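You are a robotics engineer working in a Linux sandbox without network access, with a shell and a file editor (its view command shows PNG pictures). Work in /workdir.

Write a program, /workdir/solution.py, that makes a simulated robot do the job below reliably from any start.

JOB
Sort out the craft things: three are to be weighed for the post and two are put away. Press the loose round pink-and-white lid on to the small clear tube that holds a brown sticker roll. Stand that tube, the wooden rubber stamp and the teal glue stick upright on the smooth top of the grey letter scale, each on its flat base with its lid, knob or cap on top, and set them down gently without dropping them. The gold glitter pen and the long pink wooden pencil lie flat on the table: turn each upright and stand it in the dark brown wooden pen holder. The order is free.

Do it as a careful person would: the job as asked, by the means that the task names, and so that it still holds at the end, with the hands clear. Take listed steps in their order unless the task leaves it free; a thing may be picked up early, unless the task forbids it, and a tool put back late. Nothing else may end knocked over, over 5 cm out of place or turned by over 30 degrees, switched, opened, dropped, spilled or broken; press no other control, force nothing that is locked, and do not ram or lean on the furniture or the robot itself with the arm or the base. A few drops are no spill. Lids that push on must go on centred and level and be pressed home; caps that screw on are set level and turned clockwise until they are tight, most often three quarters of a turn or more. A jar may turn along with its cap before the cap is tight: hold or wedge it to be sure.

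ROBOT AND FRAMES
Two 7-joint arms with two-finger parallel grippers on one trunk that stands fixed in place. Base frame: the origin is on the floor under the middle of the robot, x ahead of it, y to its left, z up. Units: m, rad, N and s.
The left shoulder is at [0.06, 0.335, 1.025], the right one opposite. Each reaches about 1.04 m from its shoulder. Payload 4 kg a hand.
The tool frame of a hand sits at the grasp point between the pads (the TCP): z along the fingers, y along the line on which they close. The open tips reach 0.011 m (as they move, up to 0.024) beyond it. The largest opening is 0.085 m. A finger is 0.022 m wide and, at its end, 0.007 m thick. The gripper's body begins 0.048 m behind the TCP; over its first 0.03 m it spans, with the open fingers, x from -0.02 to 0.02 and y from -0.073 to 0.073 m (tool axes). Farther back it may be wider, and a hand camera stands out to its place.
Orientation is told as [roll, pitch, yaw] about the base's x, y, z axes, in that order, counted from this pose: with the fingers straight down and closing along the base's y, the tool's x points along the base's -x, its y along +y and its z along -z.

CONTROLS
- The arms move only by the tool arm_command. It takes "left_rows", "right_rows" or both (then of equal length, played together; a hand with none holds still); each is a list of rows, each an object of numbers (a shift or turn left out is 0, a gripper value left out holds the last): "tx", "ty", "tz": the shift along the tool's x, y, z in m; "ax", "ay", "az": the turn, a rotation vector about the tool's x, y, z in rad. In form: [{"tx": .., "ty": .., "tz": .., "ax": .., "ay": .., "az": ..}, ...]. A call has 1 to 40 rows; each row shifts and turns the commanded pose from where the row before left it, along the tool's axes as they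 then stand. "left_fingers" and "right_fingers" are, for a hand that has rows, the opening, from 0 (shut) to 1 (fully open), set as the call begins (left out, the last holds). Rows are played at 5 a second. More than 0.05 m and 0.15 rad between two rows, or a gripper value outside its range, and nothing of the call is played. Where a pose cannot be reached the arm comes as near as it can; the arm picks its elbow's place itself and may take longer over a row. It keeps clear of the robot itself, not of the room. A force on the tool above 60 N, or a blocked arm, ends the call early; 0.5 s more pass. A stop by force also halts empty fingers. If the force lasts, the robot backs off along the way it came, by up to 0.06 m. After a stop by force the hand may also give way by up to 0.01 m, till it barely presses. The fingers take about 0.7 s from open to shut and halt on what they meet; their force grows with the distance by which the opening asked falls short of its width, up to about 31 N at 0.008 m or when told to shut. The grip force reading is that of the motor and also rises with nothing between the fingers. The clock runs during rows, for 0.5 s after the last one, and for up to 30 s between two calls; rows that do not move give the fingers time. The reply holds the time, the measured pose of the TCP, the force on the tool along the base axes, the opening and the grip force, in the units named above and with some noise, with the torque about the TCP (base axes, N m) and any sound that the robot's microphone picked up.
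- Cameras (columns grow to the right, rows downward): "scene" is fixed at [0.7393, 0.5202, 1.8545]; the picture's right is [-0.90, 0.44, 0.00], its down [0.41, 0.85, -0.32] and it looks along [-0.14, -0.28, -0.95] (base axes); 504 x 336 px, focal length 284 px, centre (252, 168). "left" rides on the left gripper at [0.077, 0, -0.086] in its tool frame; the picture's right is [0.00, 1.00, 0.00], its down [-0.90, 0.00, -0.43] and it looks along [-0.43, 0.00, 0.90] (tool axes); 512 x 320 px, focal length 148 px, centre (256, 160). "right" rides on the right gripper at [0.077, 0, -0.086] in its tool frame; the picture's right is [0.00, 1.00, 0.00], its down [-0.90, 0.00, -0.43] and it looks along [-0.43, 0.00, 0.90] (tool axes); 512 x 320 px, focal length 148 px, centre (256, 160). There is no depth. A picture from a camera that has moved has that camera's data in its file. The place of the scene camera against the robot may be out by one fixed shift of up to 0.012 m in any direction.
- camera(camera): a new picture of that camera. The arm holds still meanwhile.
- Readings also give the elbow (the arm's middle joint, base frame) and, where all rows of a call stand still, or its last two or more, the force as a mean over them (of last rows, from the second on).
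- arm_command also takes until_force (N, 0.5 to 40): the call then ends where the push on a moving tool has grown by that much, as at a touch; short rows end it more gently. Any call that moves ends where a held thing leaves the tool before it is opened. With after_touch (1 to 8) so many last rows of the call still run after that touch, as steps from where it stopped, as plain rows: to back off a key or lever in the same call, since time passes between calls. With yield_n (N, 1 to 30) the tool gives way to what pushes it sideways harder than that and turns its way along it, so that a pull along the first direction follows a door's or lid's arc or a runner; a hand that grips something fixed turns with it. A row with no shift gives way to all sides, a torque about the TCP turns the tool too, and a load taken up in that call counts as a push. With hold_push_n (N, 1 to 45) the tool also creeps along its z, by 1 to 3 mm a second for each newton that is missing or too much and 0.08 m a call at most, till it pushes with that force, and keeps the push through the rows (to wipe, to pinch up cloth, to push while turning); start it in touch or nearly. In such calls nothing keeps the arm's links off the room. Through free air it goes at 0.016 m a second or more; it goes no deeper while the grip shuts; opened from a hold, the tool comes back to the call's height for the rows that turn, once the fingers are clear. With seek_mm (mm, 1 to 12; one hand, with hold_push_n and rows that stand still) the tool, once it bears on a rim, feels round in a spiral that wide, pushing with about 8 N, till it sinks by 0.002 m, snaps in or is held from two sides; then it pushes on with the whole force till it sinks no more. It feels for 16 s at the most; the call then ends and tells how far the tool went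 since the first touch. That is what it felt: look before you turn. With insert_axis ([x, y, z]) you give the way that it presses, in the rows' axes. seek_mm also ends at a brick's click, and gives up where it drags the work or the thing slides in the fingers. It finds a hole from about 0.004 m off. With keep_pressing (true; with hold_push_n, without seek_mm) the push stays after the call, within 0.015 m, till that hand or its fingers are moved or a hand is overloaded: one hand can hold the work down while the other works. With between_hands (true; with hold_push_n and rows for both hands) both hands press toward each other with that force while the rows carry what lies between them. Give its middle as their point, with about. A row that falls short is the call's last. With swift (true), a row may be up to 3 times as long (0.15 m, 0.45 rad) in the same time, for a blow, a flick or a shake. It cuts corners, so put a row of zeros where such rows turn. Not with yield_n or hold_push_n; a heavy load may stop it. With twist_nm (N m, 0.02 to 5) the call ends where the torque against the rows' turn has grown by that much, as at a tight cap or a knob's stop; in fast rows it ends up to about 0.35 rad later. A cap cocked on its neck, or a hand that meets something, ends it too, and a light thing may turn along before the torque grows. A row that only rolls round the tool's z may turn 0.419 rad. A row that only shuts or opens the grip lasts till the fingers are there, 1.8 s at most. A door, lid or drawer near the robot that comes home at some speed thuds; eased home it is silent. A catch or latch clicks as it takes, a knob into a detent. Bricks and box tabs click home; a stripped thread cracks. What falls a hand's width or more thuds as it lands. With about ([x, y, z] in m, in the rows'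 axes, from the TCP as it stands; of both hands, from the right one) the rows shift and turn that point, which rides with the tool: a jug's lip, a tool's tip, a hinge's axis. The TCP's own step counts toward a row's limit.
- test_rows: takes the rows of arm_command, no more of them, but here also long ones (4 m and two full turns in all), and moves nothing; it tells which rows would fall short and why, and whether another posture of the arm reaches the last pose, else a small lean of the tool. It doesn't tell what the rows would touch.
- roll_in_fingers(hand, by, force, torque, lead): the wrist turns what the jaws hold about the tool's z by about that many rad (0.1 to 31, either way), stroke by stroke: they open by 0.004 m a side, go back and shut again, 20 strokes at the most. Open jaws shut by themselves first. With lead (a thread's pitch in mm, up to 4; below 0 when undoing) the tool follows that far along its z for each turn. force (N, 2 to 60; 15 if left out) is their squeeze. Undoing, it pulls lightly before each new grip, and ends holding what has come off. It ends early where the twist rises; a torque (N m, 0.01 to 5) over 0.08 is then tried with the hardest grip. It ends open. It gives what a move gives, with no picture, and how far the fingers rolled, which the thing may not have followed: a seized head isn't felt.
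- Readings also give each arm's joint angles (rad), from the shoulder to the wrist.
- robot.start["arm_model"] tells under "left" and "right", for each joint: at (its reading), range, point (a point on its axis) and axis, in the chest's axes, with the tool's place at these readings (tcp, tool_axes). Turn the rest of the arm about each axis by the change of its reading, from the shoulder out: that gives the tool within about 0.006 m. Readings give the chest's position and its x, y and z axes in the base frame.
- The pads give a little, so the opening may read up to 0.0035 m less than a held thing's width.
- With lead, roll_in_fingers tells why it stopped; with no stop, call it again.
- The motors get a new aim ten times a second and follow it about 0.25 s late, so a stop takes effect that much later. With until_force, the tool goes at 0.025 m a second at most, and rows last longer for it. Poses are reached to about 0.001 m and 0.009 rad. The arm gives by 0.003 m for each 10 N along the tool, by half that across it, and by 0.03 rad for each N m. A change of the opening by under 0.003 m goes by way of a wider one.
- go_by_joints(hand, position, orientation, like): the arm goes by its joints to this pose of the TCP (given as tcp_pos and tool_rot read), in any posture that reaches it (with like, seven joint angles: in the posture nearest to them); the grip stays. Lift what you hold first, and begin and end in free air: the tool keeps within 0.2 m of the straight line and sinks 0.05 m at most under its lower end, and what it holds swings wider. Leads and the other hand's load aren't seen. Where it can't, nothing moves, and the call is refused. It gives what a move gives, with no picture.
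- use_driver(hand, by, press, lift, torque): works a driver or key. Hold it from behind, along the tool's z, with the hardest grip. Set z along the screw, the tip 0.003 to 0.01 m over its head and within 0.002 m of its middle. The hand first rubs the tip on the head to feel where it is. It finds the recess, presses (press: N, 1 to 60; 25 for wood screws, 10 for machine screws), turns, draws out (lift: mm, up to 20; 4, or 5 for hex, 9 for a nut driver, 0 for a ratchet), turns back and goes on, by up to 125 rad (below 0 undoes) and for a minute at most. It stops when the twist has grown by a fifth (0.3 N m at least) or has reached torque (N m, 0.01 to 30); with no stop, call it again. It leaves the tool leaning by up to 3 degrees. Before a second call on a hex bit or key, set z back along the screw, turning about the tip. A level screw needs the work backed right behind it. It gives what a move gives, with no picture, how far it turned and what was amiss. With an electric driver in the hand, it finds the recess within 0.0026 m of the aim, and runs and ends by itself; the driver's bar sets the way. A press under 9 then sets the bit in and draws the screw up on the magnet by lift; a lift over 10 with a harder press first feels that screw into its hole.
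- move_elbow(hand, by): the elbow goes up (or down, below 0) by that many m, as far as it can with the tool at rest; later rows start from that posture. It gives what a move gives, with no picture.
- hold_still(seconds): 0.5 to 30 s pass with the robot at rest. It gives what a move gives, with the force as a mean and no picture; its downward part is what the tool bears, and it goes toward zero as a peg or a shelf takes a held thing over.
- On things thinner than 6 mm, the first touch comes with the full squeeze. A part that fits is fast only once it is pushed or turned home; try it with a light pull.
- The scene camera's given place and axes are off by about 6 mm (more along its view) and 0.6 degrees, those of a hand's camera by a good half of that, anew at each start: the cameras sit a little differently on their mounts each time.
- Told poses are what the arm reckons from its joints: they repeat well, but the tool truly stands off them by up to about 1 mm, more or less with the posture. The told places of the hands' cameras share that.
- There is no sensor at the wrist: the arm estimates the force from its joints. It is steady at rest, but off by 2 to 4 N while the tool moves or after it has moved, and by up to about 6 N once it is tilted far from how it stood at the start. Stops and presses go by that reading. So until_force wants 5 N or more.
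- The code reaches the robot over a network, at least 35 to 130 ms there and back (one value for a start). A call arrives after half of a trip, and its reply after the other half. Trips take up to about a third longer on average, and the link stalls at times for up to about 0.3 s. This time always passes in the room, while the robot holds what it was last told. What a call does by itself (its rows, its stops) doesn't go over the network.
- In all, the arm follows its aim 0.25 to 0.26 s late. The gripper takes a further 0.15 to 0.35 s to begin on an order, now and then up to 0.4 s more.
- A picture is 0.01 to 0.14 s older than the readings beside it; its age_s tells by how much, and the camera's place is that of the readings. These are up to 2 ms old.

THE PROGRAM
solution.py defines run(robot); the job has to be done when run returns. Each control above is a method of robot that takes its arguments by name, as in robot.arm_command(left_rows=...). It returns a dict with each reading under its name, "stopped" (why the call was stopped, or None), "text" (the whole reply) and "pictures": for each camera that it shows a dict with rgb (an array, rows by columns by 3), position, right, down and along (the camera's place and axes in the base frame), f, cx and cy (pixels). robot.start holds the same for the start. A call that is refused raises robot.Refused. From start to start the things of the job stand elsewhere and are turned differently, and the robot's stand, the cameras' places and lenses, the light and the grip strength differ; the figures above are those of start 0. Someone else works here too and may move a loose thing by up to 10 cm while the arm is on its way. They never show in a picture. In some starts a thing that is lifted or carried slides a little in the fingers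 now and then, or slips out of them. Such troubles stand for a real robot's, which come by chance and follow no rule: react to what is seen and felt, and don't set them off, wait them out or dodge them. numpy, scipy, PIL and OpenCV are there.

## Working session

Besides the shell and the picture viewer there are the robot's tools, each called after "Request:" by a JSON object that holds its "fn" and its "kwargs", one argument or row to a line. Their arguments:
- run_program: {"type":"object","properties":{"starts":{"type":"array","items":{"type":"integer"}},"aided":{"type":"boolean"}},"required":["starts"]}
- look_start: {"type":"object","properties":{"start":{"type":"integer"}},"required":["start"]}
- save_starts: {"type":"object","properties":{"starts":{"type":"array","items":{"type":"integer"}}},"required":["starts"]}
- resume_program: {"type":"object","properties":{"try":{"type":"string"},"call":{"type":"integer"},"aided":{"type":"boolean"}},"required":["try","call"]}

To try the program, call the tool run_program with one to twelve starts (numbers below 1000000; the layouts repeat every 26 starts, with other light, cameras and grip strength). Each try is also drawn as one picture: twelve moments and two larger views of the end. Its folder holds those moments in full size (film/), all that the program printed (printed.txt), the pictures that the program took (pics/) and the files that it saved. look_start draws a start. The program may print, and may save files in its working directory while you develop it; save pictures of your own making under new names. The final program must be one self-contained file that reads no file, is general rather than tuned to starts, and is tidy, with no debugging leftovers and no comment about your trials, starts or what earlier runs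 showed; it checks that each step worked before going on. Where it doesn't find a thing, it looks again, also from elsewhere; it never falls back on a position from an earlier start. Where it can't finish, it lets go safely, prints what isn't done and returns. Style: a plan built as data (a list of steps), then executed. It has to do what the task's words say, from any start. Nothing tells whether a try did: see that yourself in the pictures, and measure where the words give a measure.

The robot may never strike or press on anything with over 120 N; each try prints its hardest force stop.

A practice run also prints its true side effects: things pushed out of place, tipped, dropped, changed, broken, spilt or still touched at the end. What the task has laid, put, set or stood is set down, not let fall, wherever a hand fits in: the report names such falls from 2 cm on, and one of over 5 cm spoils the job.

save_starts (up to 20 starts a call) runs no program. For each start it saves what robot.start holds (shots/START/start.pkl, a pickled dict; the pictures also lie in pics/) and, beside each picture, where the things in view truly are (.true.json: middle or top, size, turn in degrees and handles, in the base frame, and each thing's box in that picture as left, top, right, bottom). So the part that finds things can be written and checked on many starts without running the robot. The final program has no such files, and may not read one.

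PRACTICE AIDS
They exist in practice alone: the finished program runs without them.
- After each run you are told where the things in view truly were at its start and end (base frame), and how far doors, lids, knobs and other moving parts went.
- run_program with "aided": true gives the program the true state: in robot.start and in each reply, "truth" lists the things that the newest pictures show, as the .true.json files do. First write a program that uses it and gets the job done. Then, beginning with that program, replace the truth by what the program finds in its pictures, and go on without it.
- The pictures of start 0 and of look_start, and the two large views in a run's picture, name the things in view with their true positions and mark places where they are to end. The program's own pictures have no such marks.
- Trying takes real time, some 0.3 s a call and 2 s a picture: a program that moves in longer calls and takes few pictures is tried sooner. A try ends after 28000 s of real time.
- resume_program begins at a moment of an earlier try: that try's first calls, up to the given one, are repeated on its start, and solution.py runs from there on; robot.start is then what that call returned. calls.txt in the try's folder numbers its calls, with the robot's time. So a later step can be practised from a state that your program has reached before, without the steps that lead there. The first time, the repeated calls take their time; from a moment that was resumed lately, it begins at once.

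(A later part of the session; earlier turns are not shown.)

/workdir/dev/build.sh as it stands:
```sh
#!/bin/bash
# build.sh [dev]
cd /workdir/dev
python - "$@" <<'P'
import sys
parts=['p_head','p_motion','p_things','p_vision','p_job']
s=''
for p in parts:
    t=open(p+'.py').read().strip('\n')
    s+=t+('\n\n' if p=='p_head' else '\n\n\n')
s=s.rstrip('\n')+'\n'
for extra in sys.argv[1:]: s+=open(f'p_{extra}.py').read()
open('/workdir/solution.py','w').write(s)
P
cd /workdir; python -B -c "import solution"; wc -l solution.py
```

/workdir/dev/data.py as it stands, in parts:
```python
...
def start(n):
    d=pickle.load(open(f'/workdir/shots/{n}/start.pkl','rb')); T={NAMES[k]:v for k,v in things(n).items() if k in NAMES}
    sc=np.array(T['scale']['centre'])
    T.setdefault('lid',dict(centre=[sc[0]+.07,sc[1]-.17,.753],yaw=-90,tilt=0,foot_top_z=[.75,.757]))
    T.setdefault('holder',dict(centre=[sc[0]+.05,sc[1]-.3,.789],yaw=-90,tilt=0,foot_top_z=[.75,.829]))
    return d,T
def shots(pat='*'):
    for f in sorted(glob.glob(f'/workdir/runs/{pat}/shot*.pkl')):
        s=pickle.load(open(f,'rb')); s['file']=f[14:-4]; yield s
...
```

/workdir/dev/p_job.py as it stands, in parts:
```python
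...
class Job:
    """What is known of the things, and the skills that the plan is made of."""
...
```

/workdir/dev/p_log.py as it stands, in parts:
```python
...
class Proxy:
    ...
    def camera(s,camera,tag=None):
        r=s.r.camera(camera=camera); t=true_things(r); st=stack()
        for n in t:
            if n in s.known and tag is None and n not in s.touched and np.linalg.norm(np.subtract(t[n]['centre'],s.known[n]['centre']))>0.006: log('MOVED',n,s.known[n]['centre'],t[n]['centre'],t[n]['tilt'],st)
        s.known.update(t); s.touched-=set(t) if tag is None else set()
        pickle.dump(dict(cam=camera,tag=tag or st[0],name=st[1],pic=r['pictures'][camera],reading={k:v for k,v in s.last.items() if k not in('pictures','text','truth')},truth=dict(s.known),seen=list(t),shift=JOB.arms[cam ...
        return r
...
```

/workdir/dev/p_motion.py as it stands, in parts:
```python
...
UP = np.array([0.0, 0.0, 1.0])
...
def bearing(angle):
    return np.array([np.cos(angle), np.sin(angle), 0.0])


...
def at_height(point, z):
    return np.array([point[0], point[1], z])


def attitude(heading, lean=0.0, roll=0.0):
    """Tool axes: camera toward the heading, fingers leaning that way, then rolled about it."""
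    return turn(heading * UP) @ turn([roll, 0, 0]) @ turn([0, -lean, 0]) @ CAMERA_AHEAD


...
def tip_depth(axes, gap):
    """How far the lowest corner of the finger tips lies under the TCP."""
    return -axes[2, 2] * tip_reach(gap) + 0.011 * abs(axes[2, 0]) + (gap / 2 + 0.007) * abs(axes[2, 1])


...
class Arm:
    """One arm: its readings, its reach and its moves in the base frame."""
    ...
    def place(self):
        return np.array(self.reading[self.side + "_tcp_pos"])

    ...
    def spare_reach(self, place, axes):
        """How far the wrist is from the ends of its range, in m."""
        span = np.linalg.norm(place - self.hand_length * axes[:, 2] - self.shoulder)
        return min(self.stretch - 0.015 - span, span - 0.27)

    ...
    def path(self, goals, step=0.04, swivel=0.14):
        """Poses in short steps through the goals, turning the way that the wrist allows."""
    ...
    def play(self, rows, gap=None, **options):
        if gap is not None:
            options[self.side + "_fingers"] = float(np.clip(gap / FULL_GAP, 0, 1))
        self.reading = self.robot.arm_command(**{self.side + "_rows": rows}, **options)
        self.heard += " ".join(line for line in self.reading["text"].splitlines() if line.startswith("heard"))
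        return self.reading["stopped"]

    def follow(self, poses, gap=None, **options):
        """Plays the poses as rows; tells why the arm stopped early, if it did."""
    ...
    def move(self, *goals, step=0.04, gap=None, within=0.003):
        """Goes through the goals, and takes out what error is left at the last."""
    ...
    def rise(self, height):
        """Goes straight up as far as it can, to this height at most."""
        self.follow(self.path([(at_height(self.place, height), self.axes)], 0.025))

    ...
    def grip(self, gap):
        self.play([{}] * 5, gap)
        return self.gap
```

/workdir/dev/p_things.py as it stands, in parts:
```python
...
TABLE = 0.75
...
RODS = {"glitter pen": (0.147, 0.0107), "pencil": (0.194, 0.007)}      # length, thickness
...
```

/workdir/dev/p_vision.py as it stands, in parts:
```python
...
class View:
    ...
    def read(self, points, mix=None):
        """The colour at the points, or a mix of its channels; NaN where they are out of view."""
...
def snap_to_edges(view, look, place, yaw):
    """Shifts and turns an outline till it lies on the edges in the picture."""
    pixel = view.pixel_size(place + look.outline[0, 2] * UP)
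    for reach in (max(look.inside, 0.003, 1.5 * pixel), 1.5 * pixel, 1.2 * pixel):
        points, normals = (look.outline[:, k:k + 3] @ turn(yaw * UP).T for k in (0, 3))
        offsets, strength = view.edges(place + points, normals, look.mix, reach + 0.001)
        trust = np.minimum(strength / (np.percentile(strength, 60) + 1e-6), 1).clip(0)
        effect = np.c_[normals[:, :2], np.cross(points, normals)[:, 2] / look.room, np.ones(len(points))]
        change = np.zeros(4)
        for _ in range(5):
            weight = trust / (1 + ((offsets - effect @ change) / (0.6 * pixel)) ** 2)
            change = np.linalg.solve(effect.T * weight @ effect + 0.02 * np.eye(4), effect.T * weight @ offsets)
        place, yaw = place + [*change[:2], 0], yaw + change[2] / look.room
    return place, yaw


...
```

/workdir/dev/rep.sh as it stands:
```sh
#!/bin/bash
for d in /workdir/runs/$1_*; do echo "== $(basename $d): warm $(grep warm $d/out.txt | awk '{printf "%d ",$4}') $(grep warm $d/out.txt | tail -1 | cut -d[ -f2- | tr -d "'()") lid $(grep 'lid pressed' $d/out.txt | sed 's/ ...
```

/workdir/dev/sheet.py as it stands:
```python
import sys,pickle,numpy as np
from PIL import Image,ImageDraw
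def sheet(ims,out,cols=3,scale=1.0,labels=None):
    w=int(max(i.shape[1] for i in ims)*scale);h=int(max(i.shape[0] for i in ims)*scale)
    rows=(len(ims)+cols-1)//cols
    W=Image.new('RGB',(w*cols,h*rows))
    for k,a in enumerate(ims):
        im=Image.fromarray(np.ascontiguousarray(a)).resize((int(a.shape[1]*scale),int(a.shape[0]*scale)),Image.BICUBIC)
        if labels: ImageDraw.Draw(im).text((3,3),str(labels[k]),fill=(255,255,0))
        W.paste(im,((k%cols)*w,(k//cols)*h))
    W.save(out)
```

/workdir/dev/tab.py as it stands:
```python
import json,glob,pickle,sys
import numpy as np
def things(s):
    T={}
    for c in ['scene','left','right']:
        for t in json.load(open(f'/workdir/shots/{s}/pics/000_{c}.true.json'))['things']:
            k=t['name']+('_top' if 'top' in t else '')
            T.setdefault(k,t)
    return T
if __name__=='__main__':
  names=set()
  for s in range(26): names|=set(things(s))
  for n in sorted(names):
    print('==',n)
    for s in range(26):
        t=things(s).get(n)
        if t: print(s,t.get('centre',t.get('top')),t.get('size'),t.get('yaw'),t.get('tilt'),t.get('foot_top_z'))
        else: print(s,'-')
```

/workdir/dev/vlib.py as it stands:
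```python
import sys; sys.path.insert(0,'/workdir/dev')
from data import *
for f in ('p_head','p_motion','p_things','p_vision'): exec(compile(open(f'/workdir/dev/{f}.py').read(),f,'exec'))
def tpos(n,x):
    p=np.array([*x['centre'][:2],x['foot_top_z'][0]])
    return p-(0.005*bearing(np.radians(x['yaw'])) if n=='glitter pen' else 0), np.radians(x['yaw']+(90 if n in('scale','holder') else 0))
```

```bash
cd /workdir; cat > dev/p_exp.py <<'E'


def run(robot):
    job=Job(robot); arm=job.arms['left']
    for gap,lean,roll in ((0.029,0.1,0),(0.007,0.1,0),(0.007,0.0,0),(0.015,0.1,0.3),(0.007,0.1,0.3)):
        axes=attitude(np.pi/2,-lean,roll)
        p=np.array([0.6,0.47,TABLE+tip_depth(axes,gap)])
        arm.move((p+0.02*UP,axes),gap=gap); arm.move((p+0.003*UP,axes),within=0.0005)
        out=[]
        for i in range(8):
            arm.play([dict(zip(('tx','ty','tz'),map(float,axes.T@(-0.001*UP)))),{},{}])
            out.append((round((arm.place[2]-p[2])*1000,1),arm.reading['left_wrist_force'][2]))
        print(gap,lean,roll,arm.gap,out)
        arm.rise(0.81)
E
dev/build.sh exp
```

```text
1028 solution.py
```

Request:
{"fn": "resume_program", "kwargs": {
  "try": "028_start40",
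  "call": 121,
  "aided": true
}}

```text
start 40: the program ran to its end; ended at 280 s after 61 calls; force stops 0; side effects: none; picture: runs/030_start40/film.png
truly, at the start (base frame, m): sticker tube middle [0.65, -0.12, 0.776], turned -90.0 degrees; rubber stamp middle [0.784, 0.379, 0.789], turned -147.0 degrees; letter scale pan top [0.698, 0.05, 0.768], turned -90.0 degrees; glue stick middle [0.619, 0.173, 0.798], turned -158.0 degrees; glitter pen middle [0.692, -0.387, 0.756], turned 54.0 degrees; pen holder top [0.73, -0.25, 0.753], turned -90.0 degrees; pencil middle [0.573, 0.455, 0.754], turned -90.0 degrees; book charm pen middle [0.738, -0.26, 0.828], turned -160.0 degrees; sticker roll middle [0.65, -0.12, 0.776], turned -90.0 degrees; gel pen middle [0.74, -0.283, 0.824], turned 170.0 degrees; pen holder middle [0.73, -0.25, 0.789], turned -90.0 degrees; letter scale tare button middle [0.594, -0.005, 0.769], slid to -0.0 (shut 0.0, open 0.002); letter scale middle [0.68, 0.05, 0.759], turned -90.0 degrees; sticker tube lid middle [0.75, -0.12, 0.753], turned -90.0 degrees
truly, at the end (base frame, m): sticker tube middle [0.698, 0.009, 0.794], turned -82.0 degrees; rubber stamp middle [0.784, 0.379, 0.789], turned -147.0 degrees; letter scale pan top [0.698, 0.05, 0.768], turned -90.0 degrees; glue stick middle [0.619, 0.173, 0.798], turned -158.0 degrees; glitter pen middle [0.737, -0.221, 0.82], turned -170.0 degrees; pen holder top [0.73, -0.25, 0.753], turned -90.0 degrees; pencil middle [0.556, 0.407, 0.753], turned -90.0 degrees; stapler middle [0.855, 0.74, 0.766], turned -84.0 degrees; stapler arm middle [0.855, 0.738, 0.791], turned to -0.0 degrees (shut 0.0, open 9.0); tape dispenser middle [0.96, 0.265, 0.786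], turned -4.0 degrees; letter scale middle [0.68, 0.05, 0.759], turned -90.0 degrees; top pedestal drawer middle [0.773, 0.73, 0.503], slid to 0.0 (shut 0.0, open 0.455); ink pad middle [1.05, 0.482, 0.758], turned -90.0 degrees; ink pad middle [1.05, 0.366, 0.758], turned -90.0 degrees
truly, parts that move: letter scale tare button slides from 0 (shut) to 2 (open) mm: -0 at the start, -0 to -0 on the way, -0 at the end; stapler arm turns from 0 (shut) to 9 (open) degrees: -0 at the start, -0 to -0 on the way, -0 at the end; top pedestal drawer slides from 0 (shut) to 455 (open) mm: 0 at the start, 0 to 0 on the way, 0 at the end
0.029 0.1 0 0.0292 [(np.float64(0.8), 0.4), (np.float64(0.4), 1.2), (np.float64(0.3), 2.7), (np.float64(0.3), 4.4), (np.float64(0.4), 6.1), (np.float64(0.4), 7.8), (np.float64(0.4), 9.5), (np.float64(0.4), 11.1)]
0.007 0.1 0 0.0076 [(np.float64(2.1), 0.5), (np.float64(1.1), 0.9), (np.float64(0.5), 1.2), (np.float64(0.4), 3.4), (np.float64(0.4), 5.2), (np.float64(0.3), 6.7), (np.float64(0.3), 8.5), (np.float64(0.3), 10.0)]
0.007 0.0 0 0.0076 [(np.float64(1.6), -0.2), (np.float64(0.4), -0.1), (np.float64(0.2), 1.4), (np.float64(0.1), 2.4), (np.float64(0.1), 4.2), (np.float64(0.1), 5.9), (np.float64(0.1), 7.7), (np.float64(0.1), 9.3)]
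0.015 0.1 0.3 0.0148 [(np.float64(1.8), -1.0), (np.float64(0.7), -0.6), (np.float64(-0.2), -0.6), (np.float64(-0.5), 1.1), (np.float64(-0.5), 2.0), (np.float64(-0.6), 3.6), (np.float64(-0.8), 4.7), (np.float64(-1.3), 6.4)]
0.007 0.1 0.3 0.0072 [(np.float64(2.3), 0.8), (np.float64(1.3), 0.7), (np.float64(0.2), 0.9), (np.float64(-0.4), 1.3), (np.float64(-0.6), 4.3), (np.float64(-0.6), 4.3), (np.float64(-1.0), 5.9), (np.float64(-1.3), 6.6)]
```

```bash
cd /workdir; cat > dev/p_exp.py <<'E'


def run(robot):
    job=Job(robot); arm=job.arms['left']; rng=np.random.default_rng(1)
    def truth():
        t=robot.camera(camera='left')['truth']; t=t['things'] if isinstance(t,dict) else t
        return [x for x in t if x['name']=='pencil' and 'centre' in x][0]
    import os
    for lean,roll,sink,pre in CASES:
      out=[]
      for k in range(6):
        x=truth(); c=np.array(x['centre']); yaw=np.radians(x['yaw']); yaw+=np.pi*(np.sin(yaw)<0)
        axes=attitude(yaw,-lean,roll); side=bearing(yaw+np.pi/2)
        point=at_height(c,TABLE+0.0035)+0.07*bearing(yaw)+rng.uniform(-0.002,0.002)*side
        height=TABLE+tip_depth(axes,0.007)-sink
        place=point+axes[:,2]*(height-point[2])/axes[2,2]
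        arm.move((place+0.03*UP,axes),gap=0.029)
        slant=0.011*abs(axes[2,1])
        arm.move((place+(0.003+sink+slant)*UP,axes),step=0.015,within=0.0015)
        if pre: arm.grip(0.015)
        arm.follow(arm.path([(place,axes)],0.003))
        gap=arm.grip(0)
        st=arm.follow(arm.path([(place+0.012*UP,axes)],0.01)); y=truth()
        ok=y['centre'][2]>0.758
        out.append((x['tilt'],ok,round(gap*1000,1),round(float((np.array(y['centre'])+0.07*bearing(yaw)-arm.place)@axes[:,2])*1000,1)))
        arm.follow(arm.path([(place+(sink+0.001)*UP,axes)],0.01)); arm.grip(0.029)
        axes=attitude(yaw,-0.1); c=np.array(y['centre'])
        arm.rise(0.80)
        p=at_height(c,TABLE+tip_depth(axes,0.029)+0.001); d=side*np.sign((np.array([0.60,0.407,0])-c)@side)
        arm.move((p+0.02*UP,axes)); arm.follow(arm.path([(p,axes),(p+0.019*d,axes),(p+0.015*d,axes),(p+0.015*d+0.03*UP,axes)],0.012))
      print(lean,roll,sink,pre,out)
CASES=[(0.1,0,-0.0005,0),(0.1,0,0.002,0),(0.0,0,0.002,0),(0.1,0.35,0.0016,1),(0.1,0.35,0.004,1),(0.0,0.35,0.004,0)]
E
dev/build.sh exp
```

```text
1046 solution.py
```

Request:
{"fn": "resume_program", "kwargs": {
  "try": "028_start40",
  "call": 121,
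  "aided": true
}}

```text
start 40: the program ran to its end; ended at 725 s after 444 calls; force stops 0; side effects: none; picture: runs/031_start40/film.png
truly, at the start (base frame, m): sticker tube middle [0.65, -0.12, 0.776], turned -90.0 degrees; rubber stamp middle [0.784, 0.379, 0.789], turned -147.0 degrees; letter scale pan top [0.698, 0.05, 0.768], turned -90.0 degrees; glue stick middle [0.619, 0.173, 0.798], turned -158.0 degrees; glitter pen middle [0.692, -0.387, 0.756], turned 54.0 degrees; pen holder top [0.73, -0.25, 0.753], turned -90.0 degrees; pencil middle [0.573, 0.455, 0.754], turned -90.0 degrees; book charm pen middle [0.738, -0.26, 0.828], turned -160.0 degrees; sticker roll middle [0.65, -0.12, 0.776], turned -90.0 degrees; gel pen middle [0.74, -0.283, 0.824], turned 170.0 degrees; pen holder middle [0.73, -0.25, 0.789], turned -90.0 degrees; letter scale tare button middle [0.594, -0.005, 0.769], slid to -0.0 (shut 0.0, open 0.002); letter scale middle [0.68, 0.05, 0.759], turned -90.0 degrees; sticker tube lid middle [0.75, -0.12, 0.753], turned -90.0 degrees
truly, at the end (base frame, m): rubber stamp middle [0.784, 0.379, 0.789], turned -147.0 degrees; letter scale pan top [0.698, 0.05, 0.768], turned -90.0 degrees; glue stick middle [0.619, 0.173, 0.798], turned -158.0 degrees; glitter pen middle [0.737, -0.221, 0.82], turned -170.0 degrees; pen holder top [0.73, -0.25, 0.753], turned -90.0 degrees; pencil middle [0.591, 0.408, 0.753], turned -99.0 degrees; letter scale middle [0.68, 0.05, 0.759], turned -90.0 degrees; tape dispenser middle [0.96, 0.265, 0.786], turned -4.0 degrees; letter scale tare button middle [0.594, -0.005, 0.769], slid to -0.0 (shut 0.0, open 0.002); sticker tube lid middle [0.698, 0.009, 0.824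], turned -82.0 degrees; stapler middle [0.855, 0.74, 0.766], turned -84.0 degrees; stapler arm middle [0.855, 0.738, 0.791], turned to -0.0 degrees (shut 0.0, open 9.0)
truly, parts that move: letter scale tare button slides from 0 (shut) to 2 (open) mm: -0 at the start, -0 to -0 on the way, -0 at the end; stapler arm turns from 0 (shut) to 9 (open) degrees: -0 at the start, -0 to -0 on the way, -0 at the end; top pedestal drawer slides from 0 (shut) to 455 (open) mm: 0 at the start, 0 to 0 on the way, 0 at the end
0.1 0 -0.0005 0 [(30, False, 0.0, 29.5), (30, False, 6.8, 30.2), (30, False, 6.8, 28.6), (30, True, 6.8, 18.8), (90, False, 6.8, 29.0), (150, False, 0.0, 28.8)]
0.1 0 0.002 0 [(90, True, 7.6, 19.6), (150, False, 7.2, 28.3), (150, False, 7.6, 28.5), (30, False, 7.2, 27.1), (30, False, 7.2, 28.5), (30, False, 7.2, 28.0)]
0.0 0 0.002 0 [(30, True, 7.6, 20.4), (30, True, 7.6, 21.1), (30, True, 7.6, 21.1), (30, True, 7.6, 21.2), (30, True, 7.6, 20.5), (30, True, 7.6, 20.3)]
0.1 0.35 0.0016 1 [(30, False, 0.0, 31.7), (90, False, 0.0, 35.6), (90, False, 5.9, 31.3), (90, True, 6.5, 24.6), (90, False, 0.0, 30.9), (90, True, 6.8, 24.1)]
0.1 0.35 0.004 1 [(90, True, 6.8, 24.8), (90, True, 6.8, 24.0), (90, True, 6.8, 23.9), (150, True, 6.8, 25.2), (150, False, 0.0, 28.6), (150, False, 0.0, 27.6)]
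0.0 0.35 0.004 0 [(150, False, 0.0, 27.3), (150, False, 3.6, 27.3), (150, False, 4.0, 27.1), (150, False, 6.5, 24.2), (150, False, 0.0, 27.2), (150, False, 0.0, 27.5)]
```

```bash
cd /workdir; python - <<'E'
s=open('dev/p_exp.py').read()
s=s.replace("for lean,roll,sink,pre in CASES","for lean,roll,sink,pre,ask in CASES").replace("gap=arm.grip(0)","gap=arm.grip(ask)").replace("print(lean,roll,sink,pre,out)","print(lean,roll,sink,pre,ask,out)")
s=s.replace("range(6)","range(5)").replace("place+0.012*UP","place+0.03*UP").replace("ok=y['centre'][2]>0.758","ok=int(y['centre'][2]>0.772)")
s=s[:s.index("CASES=[")]+"CASES=[(0,0,0.0005,0,0),(0.05,0,0.002,0,0),(0.1,0,0.002,0,0.003),(0,0.1,0.002,0,0),(0,0.2,0.003,1,0),(0,0.2,0.003,1,0.003),(0,0.35,0.004,1,0.003),(0.1,0.2,0.003,1,0),(0.1,0.35,0.004,1,0.003)]\n"
open('dev/p_exp.py','w').write(s)
E
dev/build.sh exp
```

```text
1046 solution.py
```

Request:
{"fn": "resume_program", "kwargs": {
  "try": "028_start40",
  "call": 121,
  "aided": true
}}

```text
start 40: the program ran to its end; ended at 879 s after 565 calls; force stops 0; side effects: none; picture: runs/032_start40/film.png
truly, at the start (base frame, m): sticker tube middle [0.65, -0.12, 0.776], turned -90.0 degrees; rubber stamp middle [0.784, 0.379, 0.789], turned -147.0 degrees; letter scale pan top [0.698, 0.05, 0.768], turned -90.0 degrees; glue stick middle [0.619, 0.173, 0.798], turned -158.0 degrees; glitter pen middle [0.692, -0.387, 0.756], turned 54.0 degrees; pen holder top [0.73, -0.25, 0.753], turned -90.0 degrees; pencil middle [0.573, 0.455, 0.754], turned -90.0 degrees; book charm pen middle [0.738, -0.26, 0.828], turned -160.0 degrees; sticker roll middle [0.65, -0.12, 0.776], turned -90.0 degrees; gel pen middle [0.74, -0.283, 0.824],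 turned 170.0 degrees; pen holder middle [0.73, -0.25, 0.789], turned -90.0 degrees; letter scale tare button middle [0.594, -0.005, 0.769], slid to -0.0 (shut 0.0, open 0.002); letter scale middle [0.68, 0.05, 0.759], turned -90.0 degrees; sticker tube lid middle [0.75, -0.12, 0.753], turned -90.0 degrees
truly, at the end (base frame, m): rubber stamp middle [0.784, 0.379, 0.789], turned -147.0 degrees; letter scale pan top [0.698, 0.05, 0.768], turned -90.0 degrees; glue stick middle [0.619, 0.173, 0.798], turned -158.0 degrees; glitter pen middle [0.737, -0.221, 0.82], turned -170.0 degrees; pen holder top [0.73, -0.25, 0.753], turned -90.0 degrees; pencil middle [0.6, 0.402, 0.753], turned -102.0 degrees; letter scale middle [0.68, 0.05, 0.759], turned -90.0 degrees; tape dispenser middle [0.96, 0.265, 0.786], turned -4.0 degrees; sticker tube lid middle [0.698, 0.009, 0.824], turned -82.0 degrees; letter scale tare button middle [0.594, -0.005, 0.769], slid to -0.0 (shut 0.0, open 0.002); stapler middle [0.855, 0.74, 0.766], turned -84.0 degrees; stapler arm middle [0.855, 0.738, 0.791], turned to -0.0 degrees (shut 0.0, open 9.0); ink pad middle [1.05, 0.366, 0.758], turned -90.0 degrees; ink pad middle [1.05, 0.482, 0.758], turned -90.0 degrees
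truly, parts that move: letter scale tare button slides from 0 (shut) to 2 (open) mm: -0 at the start, -0 to -0 on the way, -0 at the end; stapler arm turns from 0 (shut) to 9 (open) degrees: -0 at the start, -0 to -0 on the way, -0 at the end; top pedestal drawer slides from 0 (shut) to 455 (open) mm: 0 at the start, 0 to 0 on the way, 0 at the end
0 0 0.0005 0 0 [(30, 1, 7.6, 20.4), (30, 1, 7.6, 20.4), (30, 1, 7.6, 21.0), (30, 1, 7.6, 20.6), (30, 1, 7.6, 21.0)]
0.05 0 0.002 0 0 [(30, 0, 7.6, 36.3), (30, 0, 7.6, 36.3), (30, 1, 7.6, 20.9), (90, 0, 7.6, 34.9), (90, 1, 6.8, 20.2)]
0.1 0 0.002 0 0.003 [(30, 1, 7.6, 20.8), (30, 1, 7.6, 23.6), (30, 0, 7.6, 36.9), (30, 0, 7.2, 38.1), (30, 1, 7.6, 23.3)]
0 0.1 0.002 0 0 [(30, 1, 6.8, 21.0), (30, 1, 6.8, 22.0), (30, 1, 6.8, 21.2), (30, 1, 6.8, 21.4), (30, 1, 6.8, 21.5)]
0 0.2 0.003 1 0 [(30, 1, 7.2, 23.3), (30, 0, 4.0, 35.6), (30, 1, 7.2, 22.6), (30, 1, 6.8, 21.9), (30, 1, 6.8, 21.3)]
0 0.2 0.003 1 0.003 [(30, 1, 6.8, 22.2), (30, 0, 5.2, 30.1), (30, 1, 7.2, 23.0), (30, 1, 7.2, 23.3), (30, 1, 7.2, 23.4)]
0 0.35 0.004 1 0.003 [(30, 0, 2.3, 49.1), (30, 0, 0.0, 34.4), (30, 0, 4.0, 36.2), (30, 0, 2.0, 52.4), (30, 0, 6.5, 32.6)]
0.1 0.2 0.003 1 0 [(30, 0, 3.6, 40.6), (90, 1, 7.2, 22.9), (150, 0, 6.8, 35.7), (30, 0, 3.6, 38.1), (150, 0, 7.2, 32.0)]
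0.1 0.35 0.004 1 0.003 [(150, 0, 5.9, 37.1), (150, 0, 5.9, 33.4), (150, 0, 6.5, 37.9), (150, 0, 3.6, 32.1), (150, 0, 0.0, 36.5)]
```

```bash
cd /workdir; grep -H "MOVED" runs/*/out.txt | grep -v "^runs/02[1-7]" | sed 's/runs\///; s/\/out.txt//' | cut -c1-170 | awk '!s[$0]++' | head -90
```

```text
008_start4:   MOVED glitter pen [0.663, -0.459, 0.756] [0.622, -0.501, 0.756] 0 seen at close glitter pen
008_start4:   MOVED glitter pen [0.622, -0.501, 0.756] [0.599, -0.525, 0.756] 0 seen at survey None
010_start13:   MOVED glitter pen [0.58, -0.287, 0.756] [0.638, -0.304, 0.756] 0 seen at close glitter pen
010_start13:   MOVED glitter pen [0.638, -0.304, 0.756] [0.651, -0.307, 0.756] 0 seen at survey None
010_start9:   MOVED glitter pen [0.555, -0.213, 0.756] [0.558, -0.275, 0.756] 0 seen at close glitter pen
010_start9:   MOVED glitter pen [0.558, -0.275, 0.756] [0.559, -0.291, 0.756] 0 seen at survey None
011_start17: 128.8 #26 MOVED pencil [0.678, 0.343, 0.754] [0.701, 0.412, 0.754] 118 ('pick<stow', 'pencil')
011_start17: 136.2 #27 MOVED pencil [0.701, 0.412, 0.754] [0.705, 0.43, 0.753] 150 ('locate<stow', 'holder')
012_start21: 270.9 #54 MOVED pencil [0.668, -0.219, 0.829] [0.678, -0.22, 0.828] 104 ('locate<pick', 'lid')
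012_start22: 134.0 #26 MOVED pencil [0.609, 0.337, 0.754] [0.614, 0.301, 0.754] 99 ('pick<stow', 'pencil')
012_start22: 140.9 #27 MOVED pencil [0.614, 0.301, 0.754] [0.614, 0.277, 0.753] 90 ('locate<stow', 'holder')
012_start25: 319.0 #77 MOVED glitter pen [0.66, -0.279, 0.821] [0.68, -0.286, 0.821] 77 ('pick<weigh', 'closed tube')
012_start25: 319.0 #77 MOVED pencil [0.637, -0.276, 0.826] [0.66, -0.28, 0.827] 123 ('pick<weigh', 'closed tube')
012_start25: 319.0 #77 MOVED holder [0.661, -0.295, 0.789] [0.678, -0.305, 0.789] 0 ('pick<weigh', 'closed tube')
012_start25: 426.9 #104 MOVED glitter pen [0.679, -0.287, 0.821] [0.663, -0.268, 0.821] 80 ('locate<pick', 'glitter pen')
012_start25: 426.9 #104 MOVED pencil [0.657, -0.282, 0.826] [0.649, -0.26, 0.827] 126 ('locate<pick', 'glitter pen')
012_start25: 437.3 #106 MOVED holder [0.678, -0.305, 0.789] [0.641, -0.29, 0.789] 0 ('locate<stow', 'holder')
012_start25: 495.3 #125 MOVED pencil [0.649, -0.26, 0.827] [0.656, -0.264, 0.828] 122 ('locate<stow', 'holder')
012_start25: 544.1 #144 MOVED pencil [0.656, -0.264, 0.828] [0.651, -0.26, 0.827] 129 ('locate<pick', 'glitter pen')
012_start25: 554.6 #146 MOVED glitter pen [0.661, -0.269, 0.818] [0.633, -0.353, 0.814] 74 ('locate<stow', 'holder')
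012_start25: 554.6 #146 MOVED pencil [0.651, -0.26, 0.827] [0.618, -0.344, 0.828] 129 ('locate<stow', 'holder')
012_start25: 554.6 #146 MOVED holder [0.641, -0.291, 0.789] [0.623, -0.373, 0.789] 0 ('locate<stow', 'holder')
012_start25: 596.5 #159 MOVED pencil [0.618, -0.344, 0.828] [0.627, -0.344, 0.829] 125 ('locate<pick', 'glitter pen')
012_start25: 607.2 #161 MOVED glitter pen [0.632, -0.353, 0.816] [0.625, -0.394, 0.816] 79 ('locate<stow', 'holder')
012_start25: 607.2 #161 MOVED pencil [0.627, -0.344, 0.829] [0.617, -0.387, 0.829] 125 ('locate<stow', 'holder')
012_start25: 607.2 #161 MOVED holder [0.623, -0.373, 0.789] [0.617, -0.416, 0.789] 0 ('locate<stow', 'holder')
012_start27:  91.6 #17 MOVED glitter pen [0.756, -0.464, 0.756] [0.767, -0.439, 0.756] 0 ('locate<pick', 'glitter pen')
012_start27:  96.8 #18 MOVED glitter pen [0.767, -0.439, 0.756] [0.787, -0.393, 0.756] 0 ('pick<stow', 'glitter pen')
012_start27: 160.9 #33 MOVED holder [0.783, -0.292, 0.79] [0.777, -0.288, 0.789] 0 ('locate', 'holder')
012_start27: 220.7 #42 MOVED stamp [0.676, 0.149, 0.789] [0.628, 0.193, 0.765] 90 ('locate<stow', 'holder')
012_start27: 220.7 #42 MOVED pencil [0.783, -0.263, 0.847] [0.58, 0.458, 0.753] 30 ('locate<stow', 'holder')
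012_start27: 282.5 #55 MOVED glitter pen [0.774, -0.282, 0.821] [0.773, -0.292, 0.821] 90 ('pick<stow', 'pencil')
012_start27: 282.5 #55 MOVED holder [0.781, -0.307, 0.789] [0.778, -0.317, 0.789] 0 ('pick<stow', 'pencil')
012_start27: 571.8 #108 MOVED glue stick [0.709, 0.031, 0.816] [0.678, 0.152, 0.763] 90 ('locate<stow', 'holder')
012_start27: 571.8 #108 MOVED pencil [0.787, -0.291, 0.847] [0.58, 0.457, 0.753] 30 ('locate<stow', 'holder')
012_start27: 629.2 #115 MOVED stamp [0.627, 0.193, 0.765] [0.622, 0.206, 0.765] 90 ('locate<stow', 'holder')
012_start27: 629.2 #115 MOVED pencil [0.791, -0.312, 0.847] [0.581, 0.457, 0.753] 30 ('locate<stow', 'holder')
012_start27: 689.7 #122 MOVED pencil [0.809, -0.327, 0.847] [0.913, -0.339, 0.757] 150 ('locate<stow', 'holder')
012_start27: 702.4 #126 MOVED glitter pen [0.81, -0.331, 0.821] [0.777, -0.368, 0.809] 90 ('pick<stow', 'pencil')
012_start27: 702.4 #126 MOVED holder [0.804, -0.357, 0.789] [0.794, -0.365, 0.789] 0 ('pick<stow', 'pencil')
012_start27: 722.5 #129 MOVED glitter pen [0.777, -0.368, 0.809] [0.772, -0.375, 0.809] 89 ('locate<stow', 'holder')
012_start27: 722.5 #129 MOVED holder [0.794, -0.365, 0.789] [0.789, -0.372, 0.789] 0 ('locate<stow', 'holder')
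012_start27: 730.8 #131 MOVED glitter pen [0.772, -0.375, 0.809] [0.763, -0.385, 0.809] 89 ('pick<stow', 'pencil')
012_start27: 730.8 #131 MOVED holder [0.789, -0.372, 0.789] [0.78, -0.383, 0.789] 0 ('pick<stow', 'pencil')
012_start29: 124.2 #23 MOVED pencil [0.687, -0.226, 0.85] [0.698, -0.227, 0.846] 77 ('locate', 'holder')
012_start29: 160.8 #32 MOVED glitter pen [0.687, -0.237, 0.877] [0.69, -0.236, 0.83] 78 ('locate', 'holder')
012_start30: 136.8 #26 MOVED pencil [0.771, 0.41, 0.754] [0.821, 0.374, 0.753] 29 ('pick<stow', 'pencil')
012_start30: 243.2 #45 MOVED pencil [0.722, -0.336, 0.836] [0.716, -0.334, 0.833] 116 ('locate<stow', 'holder')
016_start27:  98.8 #19 MOVED glitter pen [0.756, -0.464, 0.756] [0.685, -0.414, 0.756] 0 ('locate<pick', 'glitter pen')
016_start30: 138.3 #26 MOVED pencil [0.771, 0.41, 0.754] [0.75, 0.468, 0.753] 30 ('pick<stow', 'pencil')
016_start30: 147.7 #27 MOVED pencil [0.75, 0.468, 0.753] [0.743, 0.491, 0.753] 30 ('locate<stow', 'holder')
016_start30: 210.2 #37 MOVED charm [0.738, -0.306, 0.827] [0.735, -0.284, 0.819] 78 ('locate<pick', 'lid')
017_start33: 178.4 #31 MOVED charm [0.738, -0.259, 0.828] [0.735, -0.232, 0.817] 60 ('locate', 'holder')
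017_start34: 195.5 #31 MOVED charm [0.738, -0.309, 0.828] [0.735, -0.283, 0.817] 60 ('locate', 'holder')
017_start37: 240.4 #52 MOVED charm [0.688, -0.259, 0.828] [0.685, -0.232, 0.817] 59 ('locate', 'holder')
019_start33: 179.8 #34 MOVED glitter pen [0.721, -0.22, 0.82] [0.677, -0.259, 0.758] 90 ('pick<close_tube', 'lid')
019_start33: 179.8 #34 MOVED pencil [0.745, -0.215, 0.836] [0.715, -0.252, 0.756] 123 ('pick<close_tube', 'lid')
019_start33: 179.8 #34 MOVED charm [0.738, -0.258, 0.828] [0.696, -0.255, 0.76] 16 ('pick<close_tube', 'lid')
019_start33: 179.8 #34 MOVED holder [0.73, -0.25, 0.789] [0.662, -0.29, 0.789] 90 ('pick<close_tube', 'lid')
019_start34: 194.0 #34 MOVED charm [0.738, -0.309, 0.828] [0.734, -0.285, 0.82] 87 ('pick<close_tube', 'lid')
019_start37: 248.0 #57 MOVED glitter pen [0.672, -0.221, 0.82] [0.671, -0.236, 0.759] 83 ('pick<close_tube', 'lid')
019_start37: 248.0 #57 MOVED pencil [0.694, -0.215, 0.835] [0.712, -0.211, 0.761] 17 ('pick<close_tube', 'lid')
019_start37: 248.0 #57 MOVED charm [0.688, -0.258, 0.827] [0.7, -0.212, 0.775] 110 ('pick<close_tube', 'lid')
019_start37: 248.0 #57 MOVED holder [0.68, -0.25, 0.789] [0.664, -0.269, 0.789] 90 ('pick<close_tube', 'lid')
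019_start40: 195.3 #34 MOVED charm [0.737, -0.258, 0.828] [0.735, -0.234, 0.819] 78 ('locate', 'holder')
019_start40: 206.2 #37 MOVED glitter pen [0.721, -0.219, 0.821] [0.706, -0.224, 0.758] 135 ('locate<close_tube', 'tube')
019_start40: 206.2 #37 MOVED pencil [0.743, -0.214, 0.835] [0.758, -0.193, 0.757] 128 ('locate<close_tube', 'tube')
019_start40: 206.2 #37 MOVED holder [0.73, -0.249, 0.789] [0.701, -0.258, 0.789] 90 ('locate<close_tube', 'tube')
019_start40: 206.2 #37 MOVED charm [0.735, -0.234, 0.819] [0.764, -0.173, 0.757] 179 ('locate<close_tube', 'tube')
019_start41: 194.8 #34 MOVED glitter pen [0.721, -0.27, 0.82] [0.727, -0.27, 0.822] 100 ('pick<close_tube', 'lid')
019_start41: 194.8 #34 MOVED pencil [0.744, -0.265, 0.836] [0.751, -0.266, 0.834] 84 ('pick<close_tube', 'lid')
019_start41: 194.8 #34 MOVED charm [0.738, -0.31, 0.828] [0.741, -0.286, 0.819] 78 ('pick<close_tube', 'lid')
020_start30: 151.1 #32 MOVED glitter pen [0.663, -0.459, 0.756] [0.625, -0.464, 0.756] 0 ('locate<pick', 'glitter pen')
020_start30: 158.4 #33 MOVED glitter pen [0.625, -0.464, 0.756] [0.587, -0.468, 0.756] 0 ('pick<stow', 'glitter pen')
020_start42: 303.9 #48 MOVED pencil [0.8, 0.587, 0.753] [0.812, 0.591, 0.753] 90 ('locate<stow', 'holder')
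020_start42: 328.8 #51 MOVED pencil [0.812, 0.591, 0.753] [0.818, 0.593, 0.753] 90 ('locate<weigh', 'scale')
020_start42: 482.2 #78 MOVED pencil [0.82, 0.594, 0.753] [0.832, 0.597, 0.753] 90 ('locate<stow', 'holder')
028_start40: 197.6 #41 MOVED pencil [0.573, 0.455, 0.754] [0.562, 0.428, 0.753] 27 ('pick<stow', 'pencil')
028_start40: 204.8 #42 MOVED pencil [0.562, 0.428, 0.753] [0.556, 0.407, 0.753] 30 ('locate<stow', 'holder')
028_start40: 481.5 #109 MOVED pencil [0.718, -0.219, 0.828] [0.724, -0.222, 0.827] 126 ('locate', 'holder')
```

```bash
cd /workdir/dev; cat t35.py; cat data.py; cat mock.py | head -40
```

```text
from vlib import *
import os
for f in sorted(glob.glob('/workdir/runs/0[12]*/shot*.pkl')):
    s=pickle.load(open(f,'rb'))
    if s['tag']=='gripped' and s['name'] in RODS:
        r=s['reading']; a=s['cam']; ax=Rotation.from_euler('xyz',r[a+'_tool_rot']).as_matrix()@TOLD_ZERO
        if abs(ax[2,1])>0.05: print(f[14:-4],s['name'],'roll',round(ax[2,1],2),'lean',round(ax[2,0],2),r[a+'_tcp_pos'],r[a+'_finger_gap'],r[a+'_wrist_force'],round((r[a+'_tcp_pos'][2]-0.75-tip_depth(ax,r[a+'_finger_gap']))*1000,1))
import pickle,glob,sys,numpy as np,cv2
sys.path.insert(0,'/workdir/dev')
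from tab import things
from sheet import sheet
NAMES={'sticker tube':'tube','sticker tube lid':'lid','rubber stamp':'stamp','glue stick':'glue stick','glitter pen':'glitter pen','pencil':'pencil','letter scale':'scale','pen holder':'holder'}
def start(n):
    d=pickle.load(open(f'/workdir/shots/{n}/start.pkl','rb')); T={NAMES[k]:v for k,v in things(n).items() if k in NAMES}
    sc=np.array(T['scale']['centre'])
    T.setdefault('lid',dict(centre=[sc[0]+.07,sc[1]-.17,.753],yaw=-90,tilt=0,foot_top_z=[.75,.757]))
    T.setdefault('holder',dict(centre=[sc[0]+.05,sc[1]-.3,.789],yaw=-90,tilt=0,foot_top_z=[.75,.829]))
    return d,T
def shots(pat='*'):
    for f in sorted(glob.glob(f'/workdir/runs/{pat}/shot*.pkl')):
        s=pickle.load(open(f,'rb')); s['file']=f[14:-4]; yield s
def rect(p,c,z,half,pitch):
    g=np.arange(half,-half,-pitch); X,Y=np.meshgrid(c[0]+g,c[1]+g,indexing='ij')
    P=np.stack([X,Y,X*0+z],-1)-p['position']; d=P@p['along']
    return cv2.remap(p['rgb'],(p['cx']+p['f']*(P@p['right'])/d-.5).astype('f4'),(p['cy']+p['f']*(P@p['down'])/d-.5).astype('f4'),cv2.INTER_CUBIC)
"""Kinematic mock: no physics; only to catch program errors and to count rows."""
import sys,os,pickle,json,numpy as np,tempfile,time
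from scipy.spatial.transform import Rotation as Rot
sys.path.insert(0,'/workdir/dev'); from tab import things
Z=np.diag([-1.,1,-1])
class Robot:
    class Refused(Exception): pass
    def __init__(s,n):
        os.chdir('/workdir'); s.start=pickle.load(open(f'shots/{n}/start.pkl','rb')); T=things(n)
        sc=np.array(T['letter scale']['centre'])
        T.setdefault('sticker tube lid',dict(name='sticker tube lid',centre=[sc[0]+.07,sc[1]-.17,.753],yaw=0,tilt=0,foot_top_z=[.75,.757]))
        T.setdefault('pen holder',dict(name='pen holder',centre=[sc[0]+.05,sc[1]-.3,.789],yaw=-90,tilt=0,foot_top_z=[.75,.829]))
        s.T=list(T.values()); s.start['truth']=s.T; s.st=dict(s.start); s.calls=0; s.pics=0; os.chdir(tempfile.mkdtemp())
    def camera(s,camera): s.pics+=1; return dict(truth=s.T,pictures=s.start['pictures'])
    def arm_command(s,**k):
        s.calls+=1; st=dict(s.st); st['stopped']=None; st['text']='heard: snap'
        for h in('left','right'):
            rows=k.get(h+'_rows')
            if not rows: continue
            assert len(rows)<=40
            p=np.array(st[h+'_tcp_pos']);R=Rot.from_euler('xyz',st[h+'_tool_rot']).as_matrix()@Z
            for r in rows:
                t=np.array([r.get(c,0) for c in('tx','ty','tz')]);a=np.array([r.get(c,0) for c in('ax','ay','az')])
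                assert np.linalg.norm(t)<=.05 and np.linalg.norm(a)<=.15
                p=p+R@t;R=R@Rot.from_rotvec(a).as_matrix()
            st[h+'_tcp_pos']=list(p);st[h+'_tool_rot']=list(Rot.from_matrix(R@Z).as_euler('xyz')); st['time_s']=round(st['time_s']+len(rows)*.2+.6,1)
            if h+'_fingers' in k:
                g=k[h+'_fingers']*.085
                if g==0:
                    tip=p+R[:,2]*.015
                    def d(t):
                        v=tip[:2]-t['centre'][:2]
                        if t['name'] in('pencil','glitter pen'):
                            u=np.array([np.cos(np.radians(t['yaw'])),np.sin(np.radians(t['yaw']))]); v=v-u*np.clip(v@u,-.08,.08)
                        return np.linalg.norm(v)
                    W={'pencil':.007,'glitter pen':.011,'sticker tube':.033,'sticker tube lid':.034,'glue stick':.024,'rubber stamp':.028}
                    g=W[min([t for t in s.T if t['name'] in W],key=d)['name']]
                st[h+'_finger_gap']=g
        s.st=st; return st
if __name__=='__main__':
```

```bash
cd /workdir/dev; export OMP_NUM_THREADS=1 OPENBLAS_NUM_THREADS=1; cat > t39.py <<'E'
from vlib import *
exec(open('p_job.py').read())
class R: pass
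rng=np.random.default_rng(0)
def need(arms,name,p,yaw):
    arm=arms['left' if p[1]>0.05 else 'right']; L,w=RODS[name]; best=(9,None)
    for end,lean,roll in product((0,np.pi),np.linspace(-0.1,0.4,11),np.linspace(-0.5,0.5,21)):
        c=abs(lean)*2+abs(roll)
        if c>=best[0]: continue
        ax=attitude(yaw+end,-lean,roll); pt=p+(L/2-(0.027 if name=='pencil' else 0.036))*bearing(yaw+end)+w/2*UP
        pl=pt+ax[:,2]*(TABLE+tip_depth(ax,w)-pt[2])/ax[2,2]
        if min(arm.spare_reach(pl,ax),arm.spare_reach(pl+0.03*UP,ax))>=0: best=(c,(round(lean,2),round(roll,2)))
    return best[1]
cnt={'pencil':[],'glitter pen':[]}
for n in range(26):
    d,T=start(n); r=R(); r.start=d; arms={s:Arm(r,s) for s in('left','right')}
    for name in RODS:
        if name not in T: print(n,name,'unseen'); continue
        p,yaw=tpos(name,T[name]); a=need(arms,name,p,yaw); mv=[]
        for k in range(12):
            q=p+rng.uniform(0.06,0.09)*bearing(k*np.pi/6)
            if 0.54<q[0]<0.83: mv.append(need(arms,name,q,yaw))
        cnt[name]+=mv
        bad=[(float(m[0]),float(m[1])) if m else None for m in mv if m is None or abs(m[0])>0.01 or abs(m[1])>0.11]
        if bad or a!=(0,0): print(n,name,p.round(3),round(np.degrees(yaw)),tuple(map(float,a)),len(mv),bad)
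for k,v in cnt.items(): print(k,len(v),sum(m is None or abs(m[0])>0.01 or abs(m[1])>0.11 for m in v))
print(arms['left'].stretch,arms['left'].hand_length,arms['left'].shoulder)
E
python t39.py
```

```text
0 pencil [0.73  0.587 0.75 ] -83 (0.0, 0.0) 12 [(0.0, 0.25), (0.0, 0.15), (0.0, 0.15), (0.0, 0.15)]
1 glitter pen [ 0.759 -0.46   0.75 ] -134 (0.0, 0.0) 11 [(0.0, 0.15), (0.0, 0.15), (0.0, 0.2)]
4 pencil [0.771 0.41  0.75 ] 104 (0.0, 0.0) 10 [(0.0, -0.15), (0.0, -0.15)]
12 glitter pen [ 0.781 -0.396  0.75 ] 90 (0.0, -0.05) 9 [(0.0, -0.15), (0.0, -0.2)]
16 pencil [0.792 0.584 0.75 ] -72 (0.0, -0.2) 9 [(0.0, 0.35), (0.0, 0.25), (0.0, 0.15), (0.0, -0.25)]
19 glitter pen [ 0.781 -0.389  0.75 ] -117 (0.0, 0.0) 9 [(0.0, 0.15)]
22 glitter pen [ 0.732 -0.452  0.75 ] 144 (0.0, 0.0) 12 [(0.0, -0.15)]
24 pencil [0.766 0.487 0.75 ] 40 (0.0, 0.0) 12 [(0.05, 0.0), (0.05, 0.0)]
pencil 286 12
glitter pen 241 7
0.7353113893260753 0.30950042003202516 [0.0584 0.3349 1.0246]
```

```bash
cd /workdir/dev; export OMP_NUM_THREADS=1 OPENBLAS_NUM_THREADS=1; cat > t40.py <<'E'
from vlib import *
ims=[]
for s in shots('028_start4[34]'):
    if s['tag'] in('check',) and s['name'] in RODS:
        im=s['pic']['rgb'][40:320,156:356]; ims.append(cv2.resize(im,None,fx=1.25,fy=1.25,interpolation=cv2.INTER_CUBIC))
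print(len(ims))
cv2.imwrite('v.png',np.vstack([np.hstack(ims[:6]),np.hstack(ims[6:12])])[...,::-1])
E
python t40.py
```

```text
12
```

View /workdir/dev/v.png

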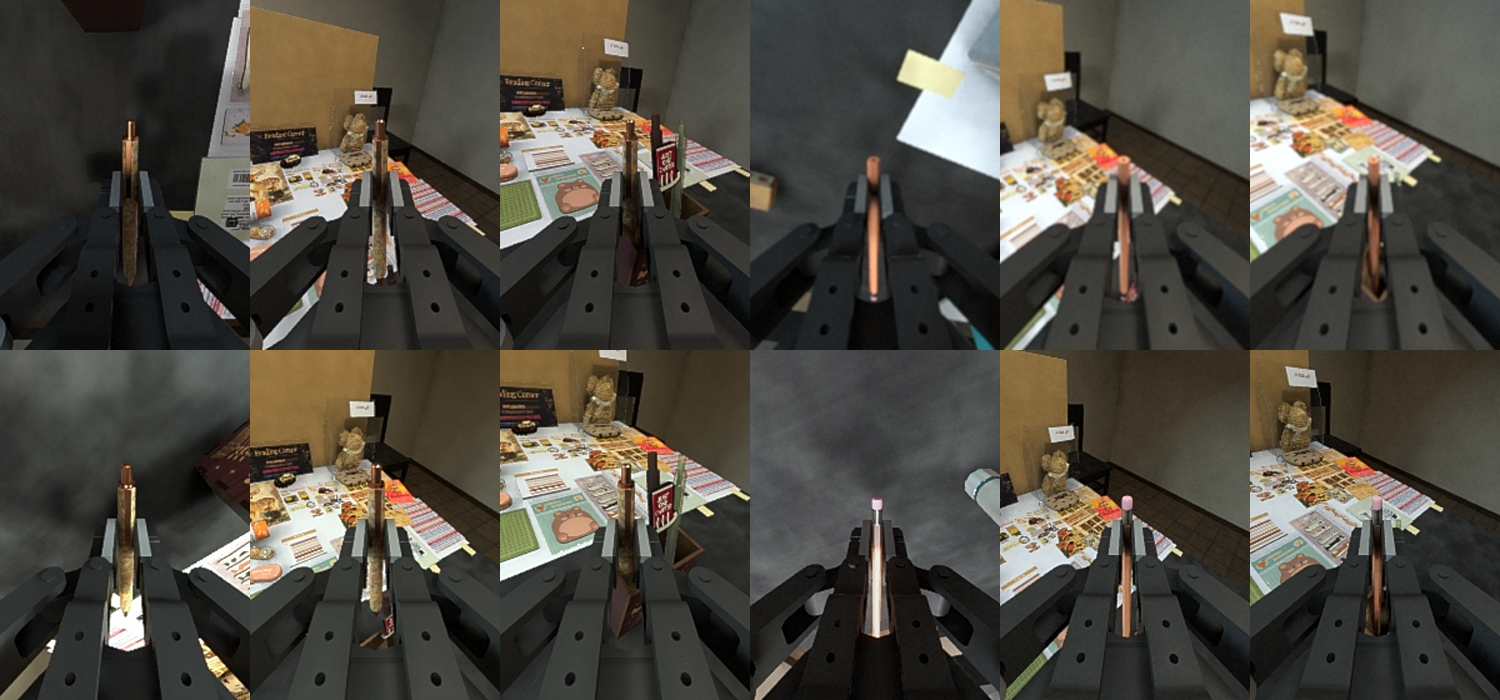

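```bash
cd /workdir; for n in pencil "glitter pen" lid "closed tube" stamp "glue stick"; do echo "$n: $(grep -h -o "held $n \(gripped\|check\) gap [0-9.]*" runs/*/out.txt | awk '{print $NF}' | sort | uniq -c | awk '{printf "%s(%s) ",$2,$1}')"; done; grep -H SLID runs/*/out.txt | cut -c1-200 | head -30
```

```text
pencil: 0.0029(1) 0.0066(12) 0.0067(36) 0.0068(71) 0.0069(32) 0.0076(12) 0.0077(4) 0.0102(1) 
glitter pen: 0.0067(2) 0.0076(3) 0.0096(3) 0.01(1) 0.0102(2) 0.0103(8) 0.0104(28) 0.0105(15) 0.0107(14) 0.0108(74) 0.0109(21) 0.0111(2) 0.0115(2) 
lid: 0.0335(9) 0.0336(24) 0.0337(6) 0.0338(3) 0.0339(30) 0.034(45) 0.0341(15) 
closed tube: 0.0328(15) 0.0331(31) 0.0332(23) 0.0333(28) 0.0335(28) 0.0336(36) 0.0337(15) 
stamp: 0.03(16) 0.0301(12) 0.0303(4) 0.0304(8) 0.0307(4) 0.0308(28) 0.0311(4) 0.0312(40) 0.0313(16) 0.0314(12) 0.0315(12) 0.0316(8) 0.0317(4) 
glue stick: 0.0243(16) 0.0244(12) 0.0245(4) 0.0246(12) 0.0247(8) 0.0248(80) 0.0249(40) 
runs/012_start23/out.txt: 157.1 #30 SLID pencil check gap 0.0068 [-61.3  -2.5  20.8] [0.773, -0.216, 0.952] tilt 85
runs/012_start27/out.txt: 181.3 #40 SLID glitter pen check gap 0.0067 [ 683.6 -166.3  -14.3] [0.771, -0.263, 0.821] tilt 90
runs/012_start27/out.txt: 190.1 #41 SLID glitter pen check gap 0.0067 [-138.5    9.3   40.5] [0.771, -0.263, 0.821] tilt 90
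runs/012_start27/out.txt: 197.8 #42 SLID glitter pen check gap 0.0067 [-69.7  19.2  27.8] [0.774, -0.282, 0.821] tilt 90
runs/012_start27/out.txt: 530.6 #106 SLID glitter pen check gap 0.0076 [ 710.1 -162.8  -18.4] [0.773, -0.292, 0.821] tilt 90
runs/012_start27/out.txt: 541.6 #107 SLID glitter pen check gap 0.0076 [-138.3   10.9   46. ] [0.773, -0.292, 0.821] tilt 90
runs/012_start27/out.txt: 548.3 #108 SLID glitter pen check gap 0.0076 [-73.5  16.3  35.1] [0.776, -0.311, 0.821] tilt 90
runs/012_start27/out.txt: 588.7 #113 SLID glitter pen check gap 0.0076 [ 733.1 -154.5  -18.6] [0.777, -0.311, 0.821] tilt 90
runs/012_start27/out.txt: 598.4 #114 SLID glitter pen check gap 0.0076 [-137.6    7.5   42.8] [0.777, -0.311, 0.821] tilt 90
runs/012_start27/out.txt: 605.4 #115 SLID glitter pen check gap 0.0076 [-68.2   2.1  36.2] [0.797, -0.324, 0.822] tilt 89
runs/012_start27/out.txt: 647.1 #120 SLID glitter pen check gap 0.0076 [ 748.  -169.2  -17.2] [0.796, -0.323, 0.821] tilt 90
runs/012_start27/out.txt: 656.8 #121 SLID glitter pen check gap 0.0076 [-136.9    6.9   41.5] [0.796, -0.323, 0.821] tilt 90
runs/012_start27/out.txt: 663.8 #122 SLID glitter pen check gap 0.0076 [-64.6   4.4  39.2] [0.817, -0.341, 0.824] tilt 80
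runs/012_start29/out.txt:  96.0 #21 SLID glitter pen check gap 0.0067 [-89.9 687.9  46.4] [0.49, -0.185, 0.756] tilt 0
runs/012_start29/out.txt: 104.1 #22 SLID glitter pen check gap 0.0067 [-224.3  120.4  -95.9] [0.49, -0.185, 0.756] tilt 0
runs/012_start29/out.txt: 110.9 #23 SLID glitter pen check gap 0.0067 [-136.3  118.4 -126.4] [0.49, -0.185, 0.756] tilt 0
runs/012_start29/out.txt: 140.9 #30 SLID pencil check gap 0.0102 [-27.1 210.4 -41.2] [0.698, -0.227, 0.846] tilt 77
runs/012_start29/out.txt: 146.9 #31 SLID pencil check gap 0.0102 [-160.9   -8.8   64.7] [0.698, -0.227, 0.846] tilt 77
runs/012_start29/out.txt: 153.6 #32 SLID pencil check gap 0.0102 [-67.3  -7.4  34. ] [0.698, -0.227, 0.846] tilt 77
runs/016_start29/out.txt: 113.4 #23 SLID glitter pen check gap 0.0109 [-42.6   0.6  22.4] [0.678, -0.222, 0.824] tilt 98
runs/019_start40/out.txt: 128.1 #25 SLID glitter pen check gap 0.0104 [-41.1  -2.5  23.3] [0.7, -0.209, 0.981] tilt 100
```

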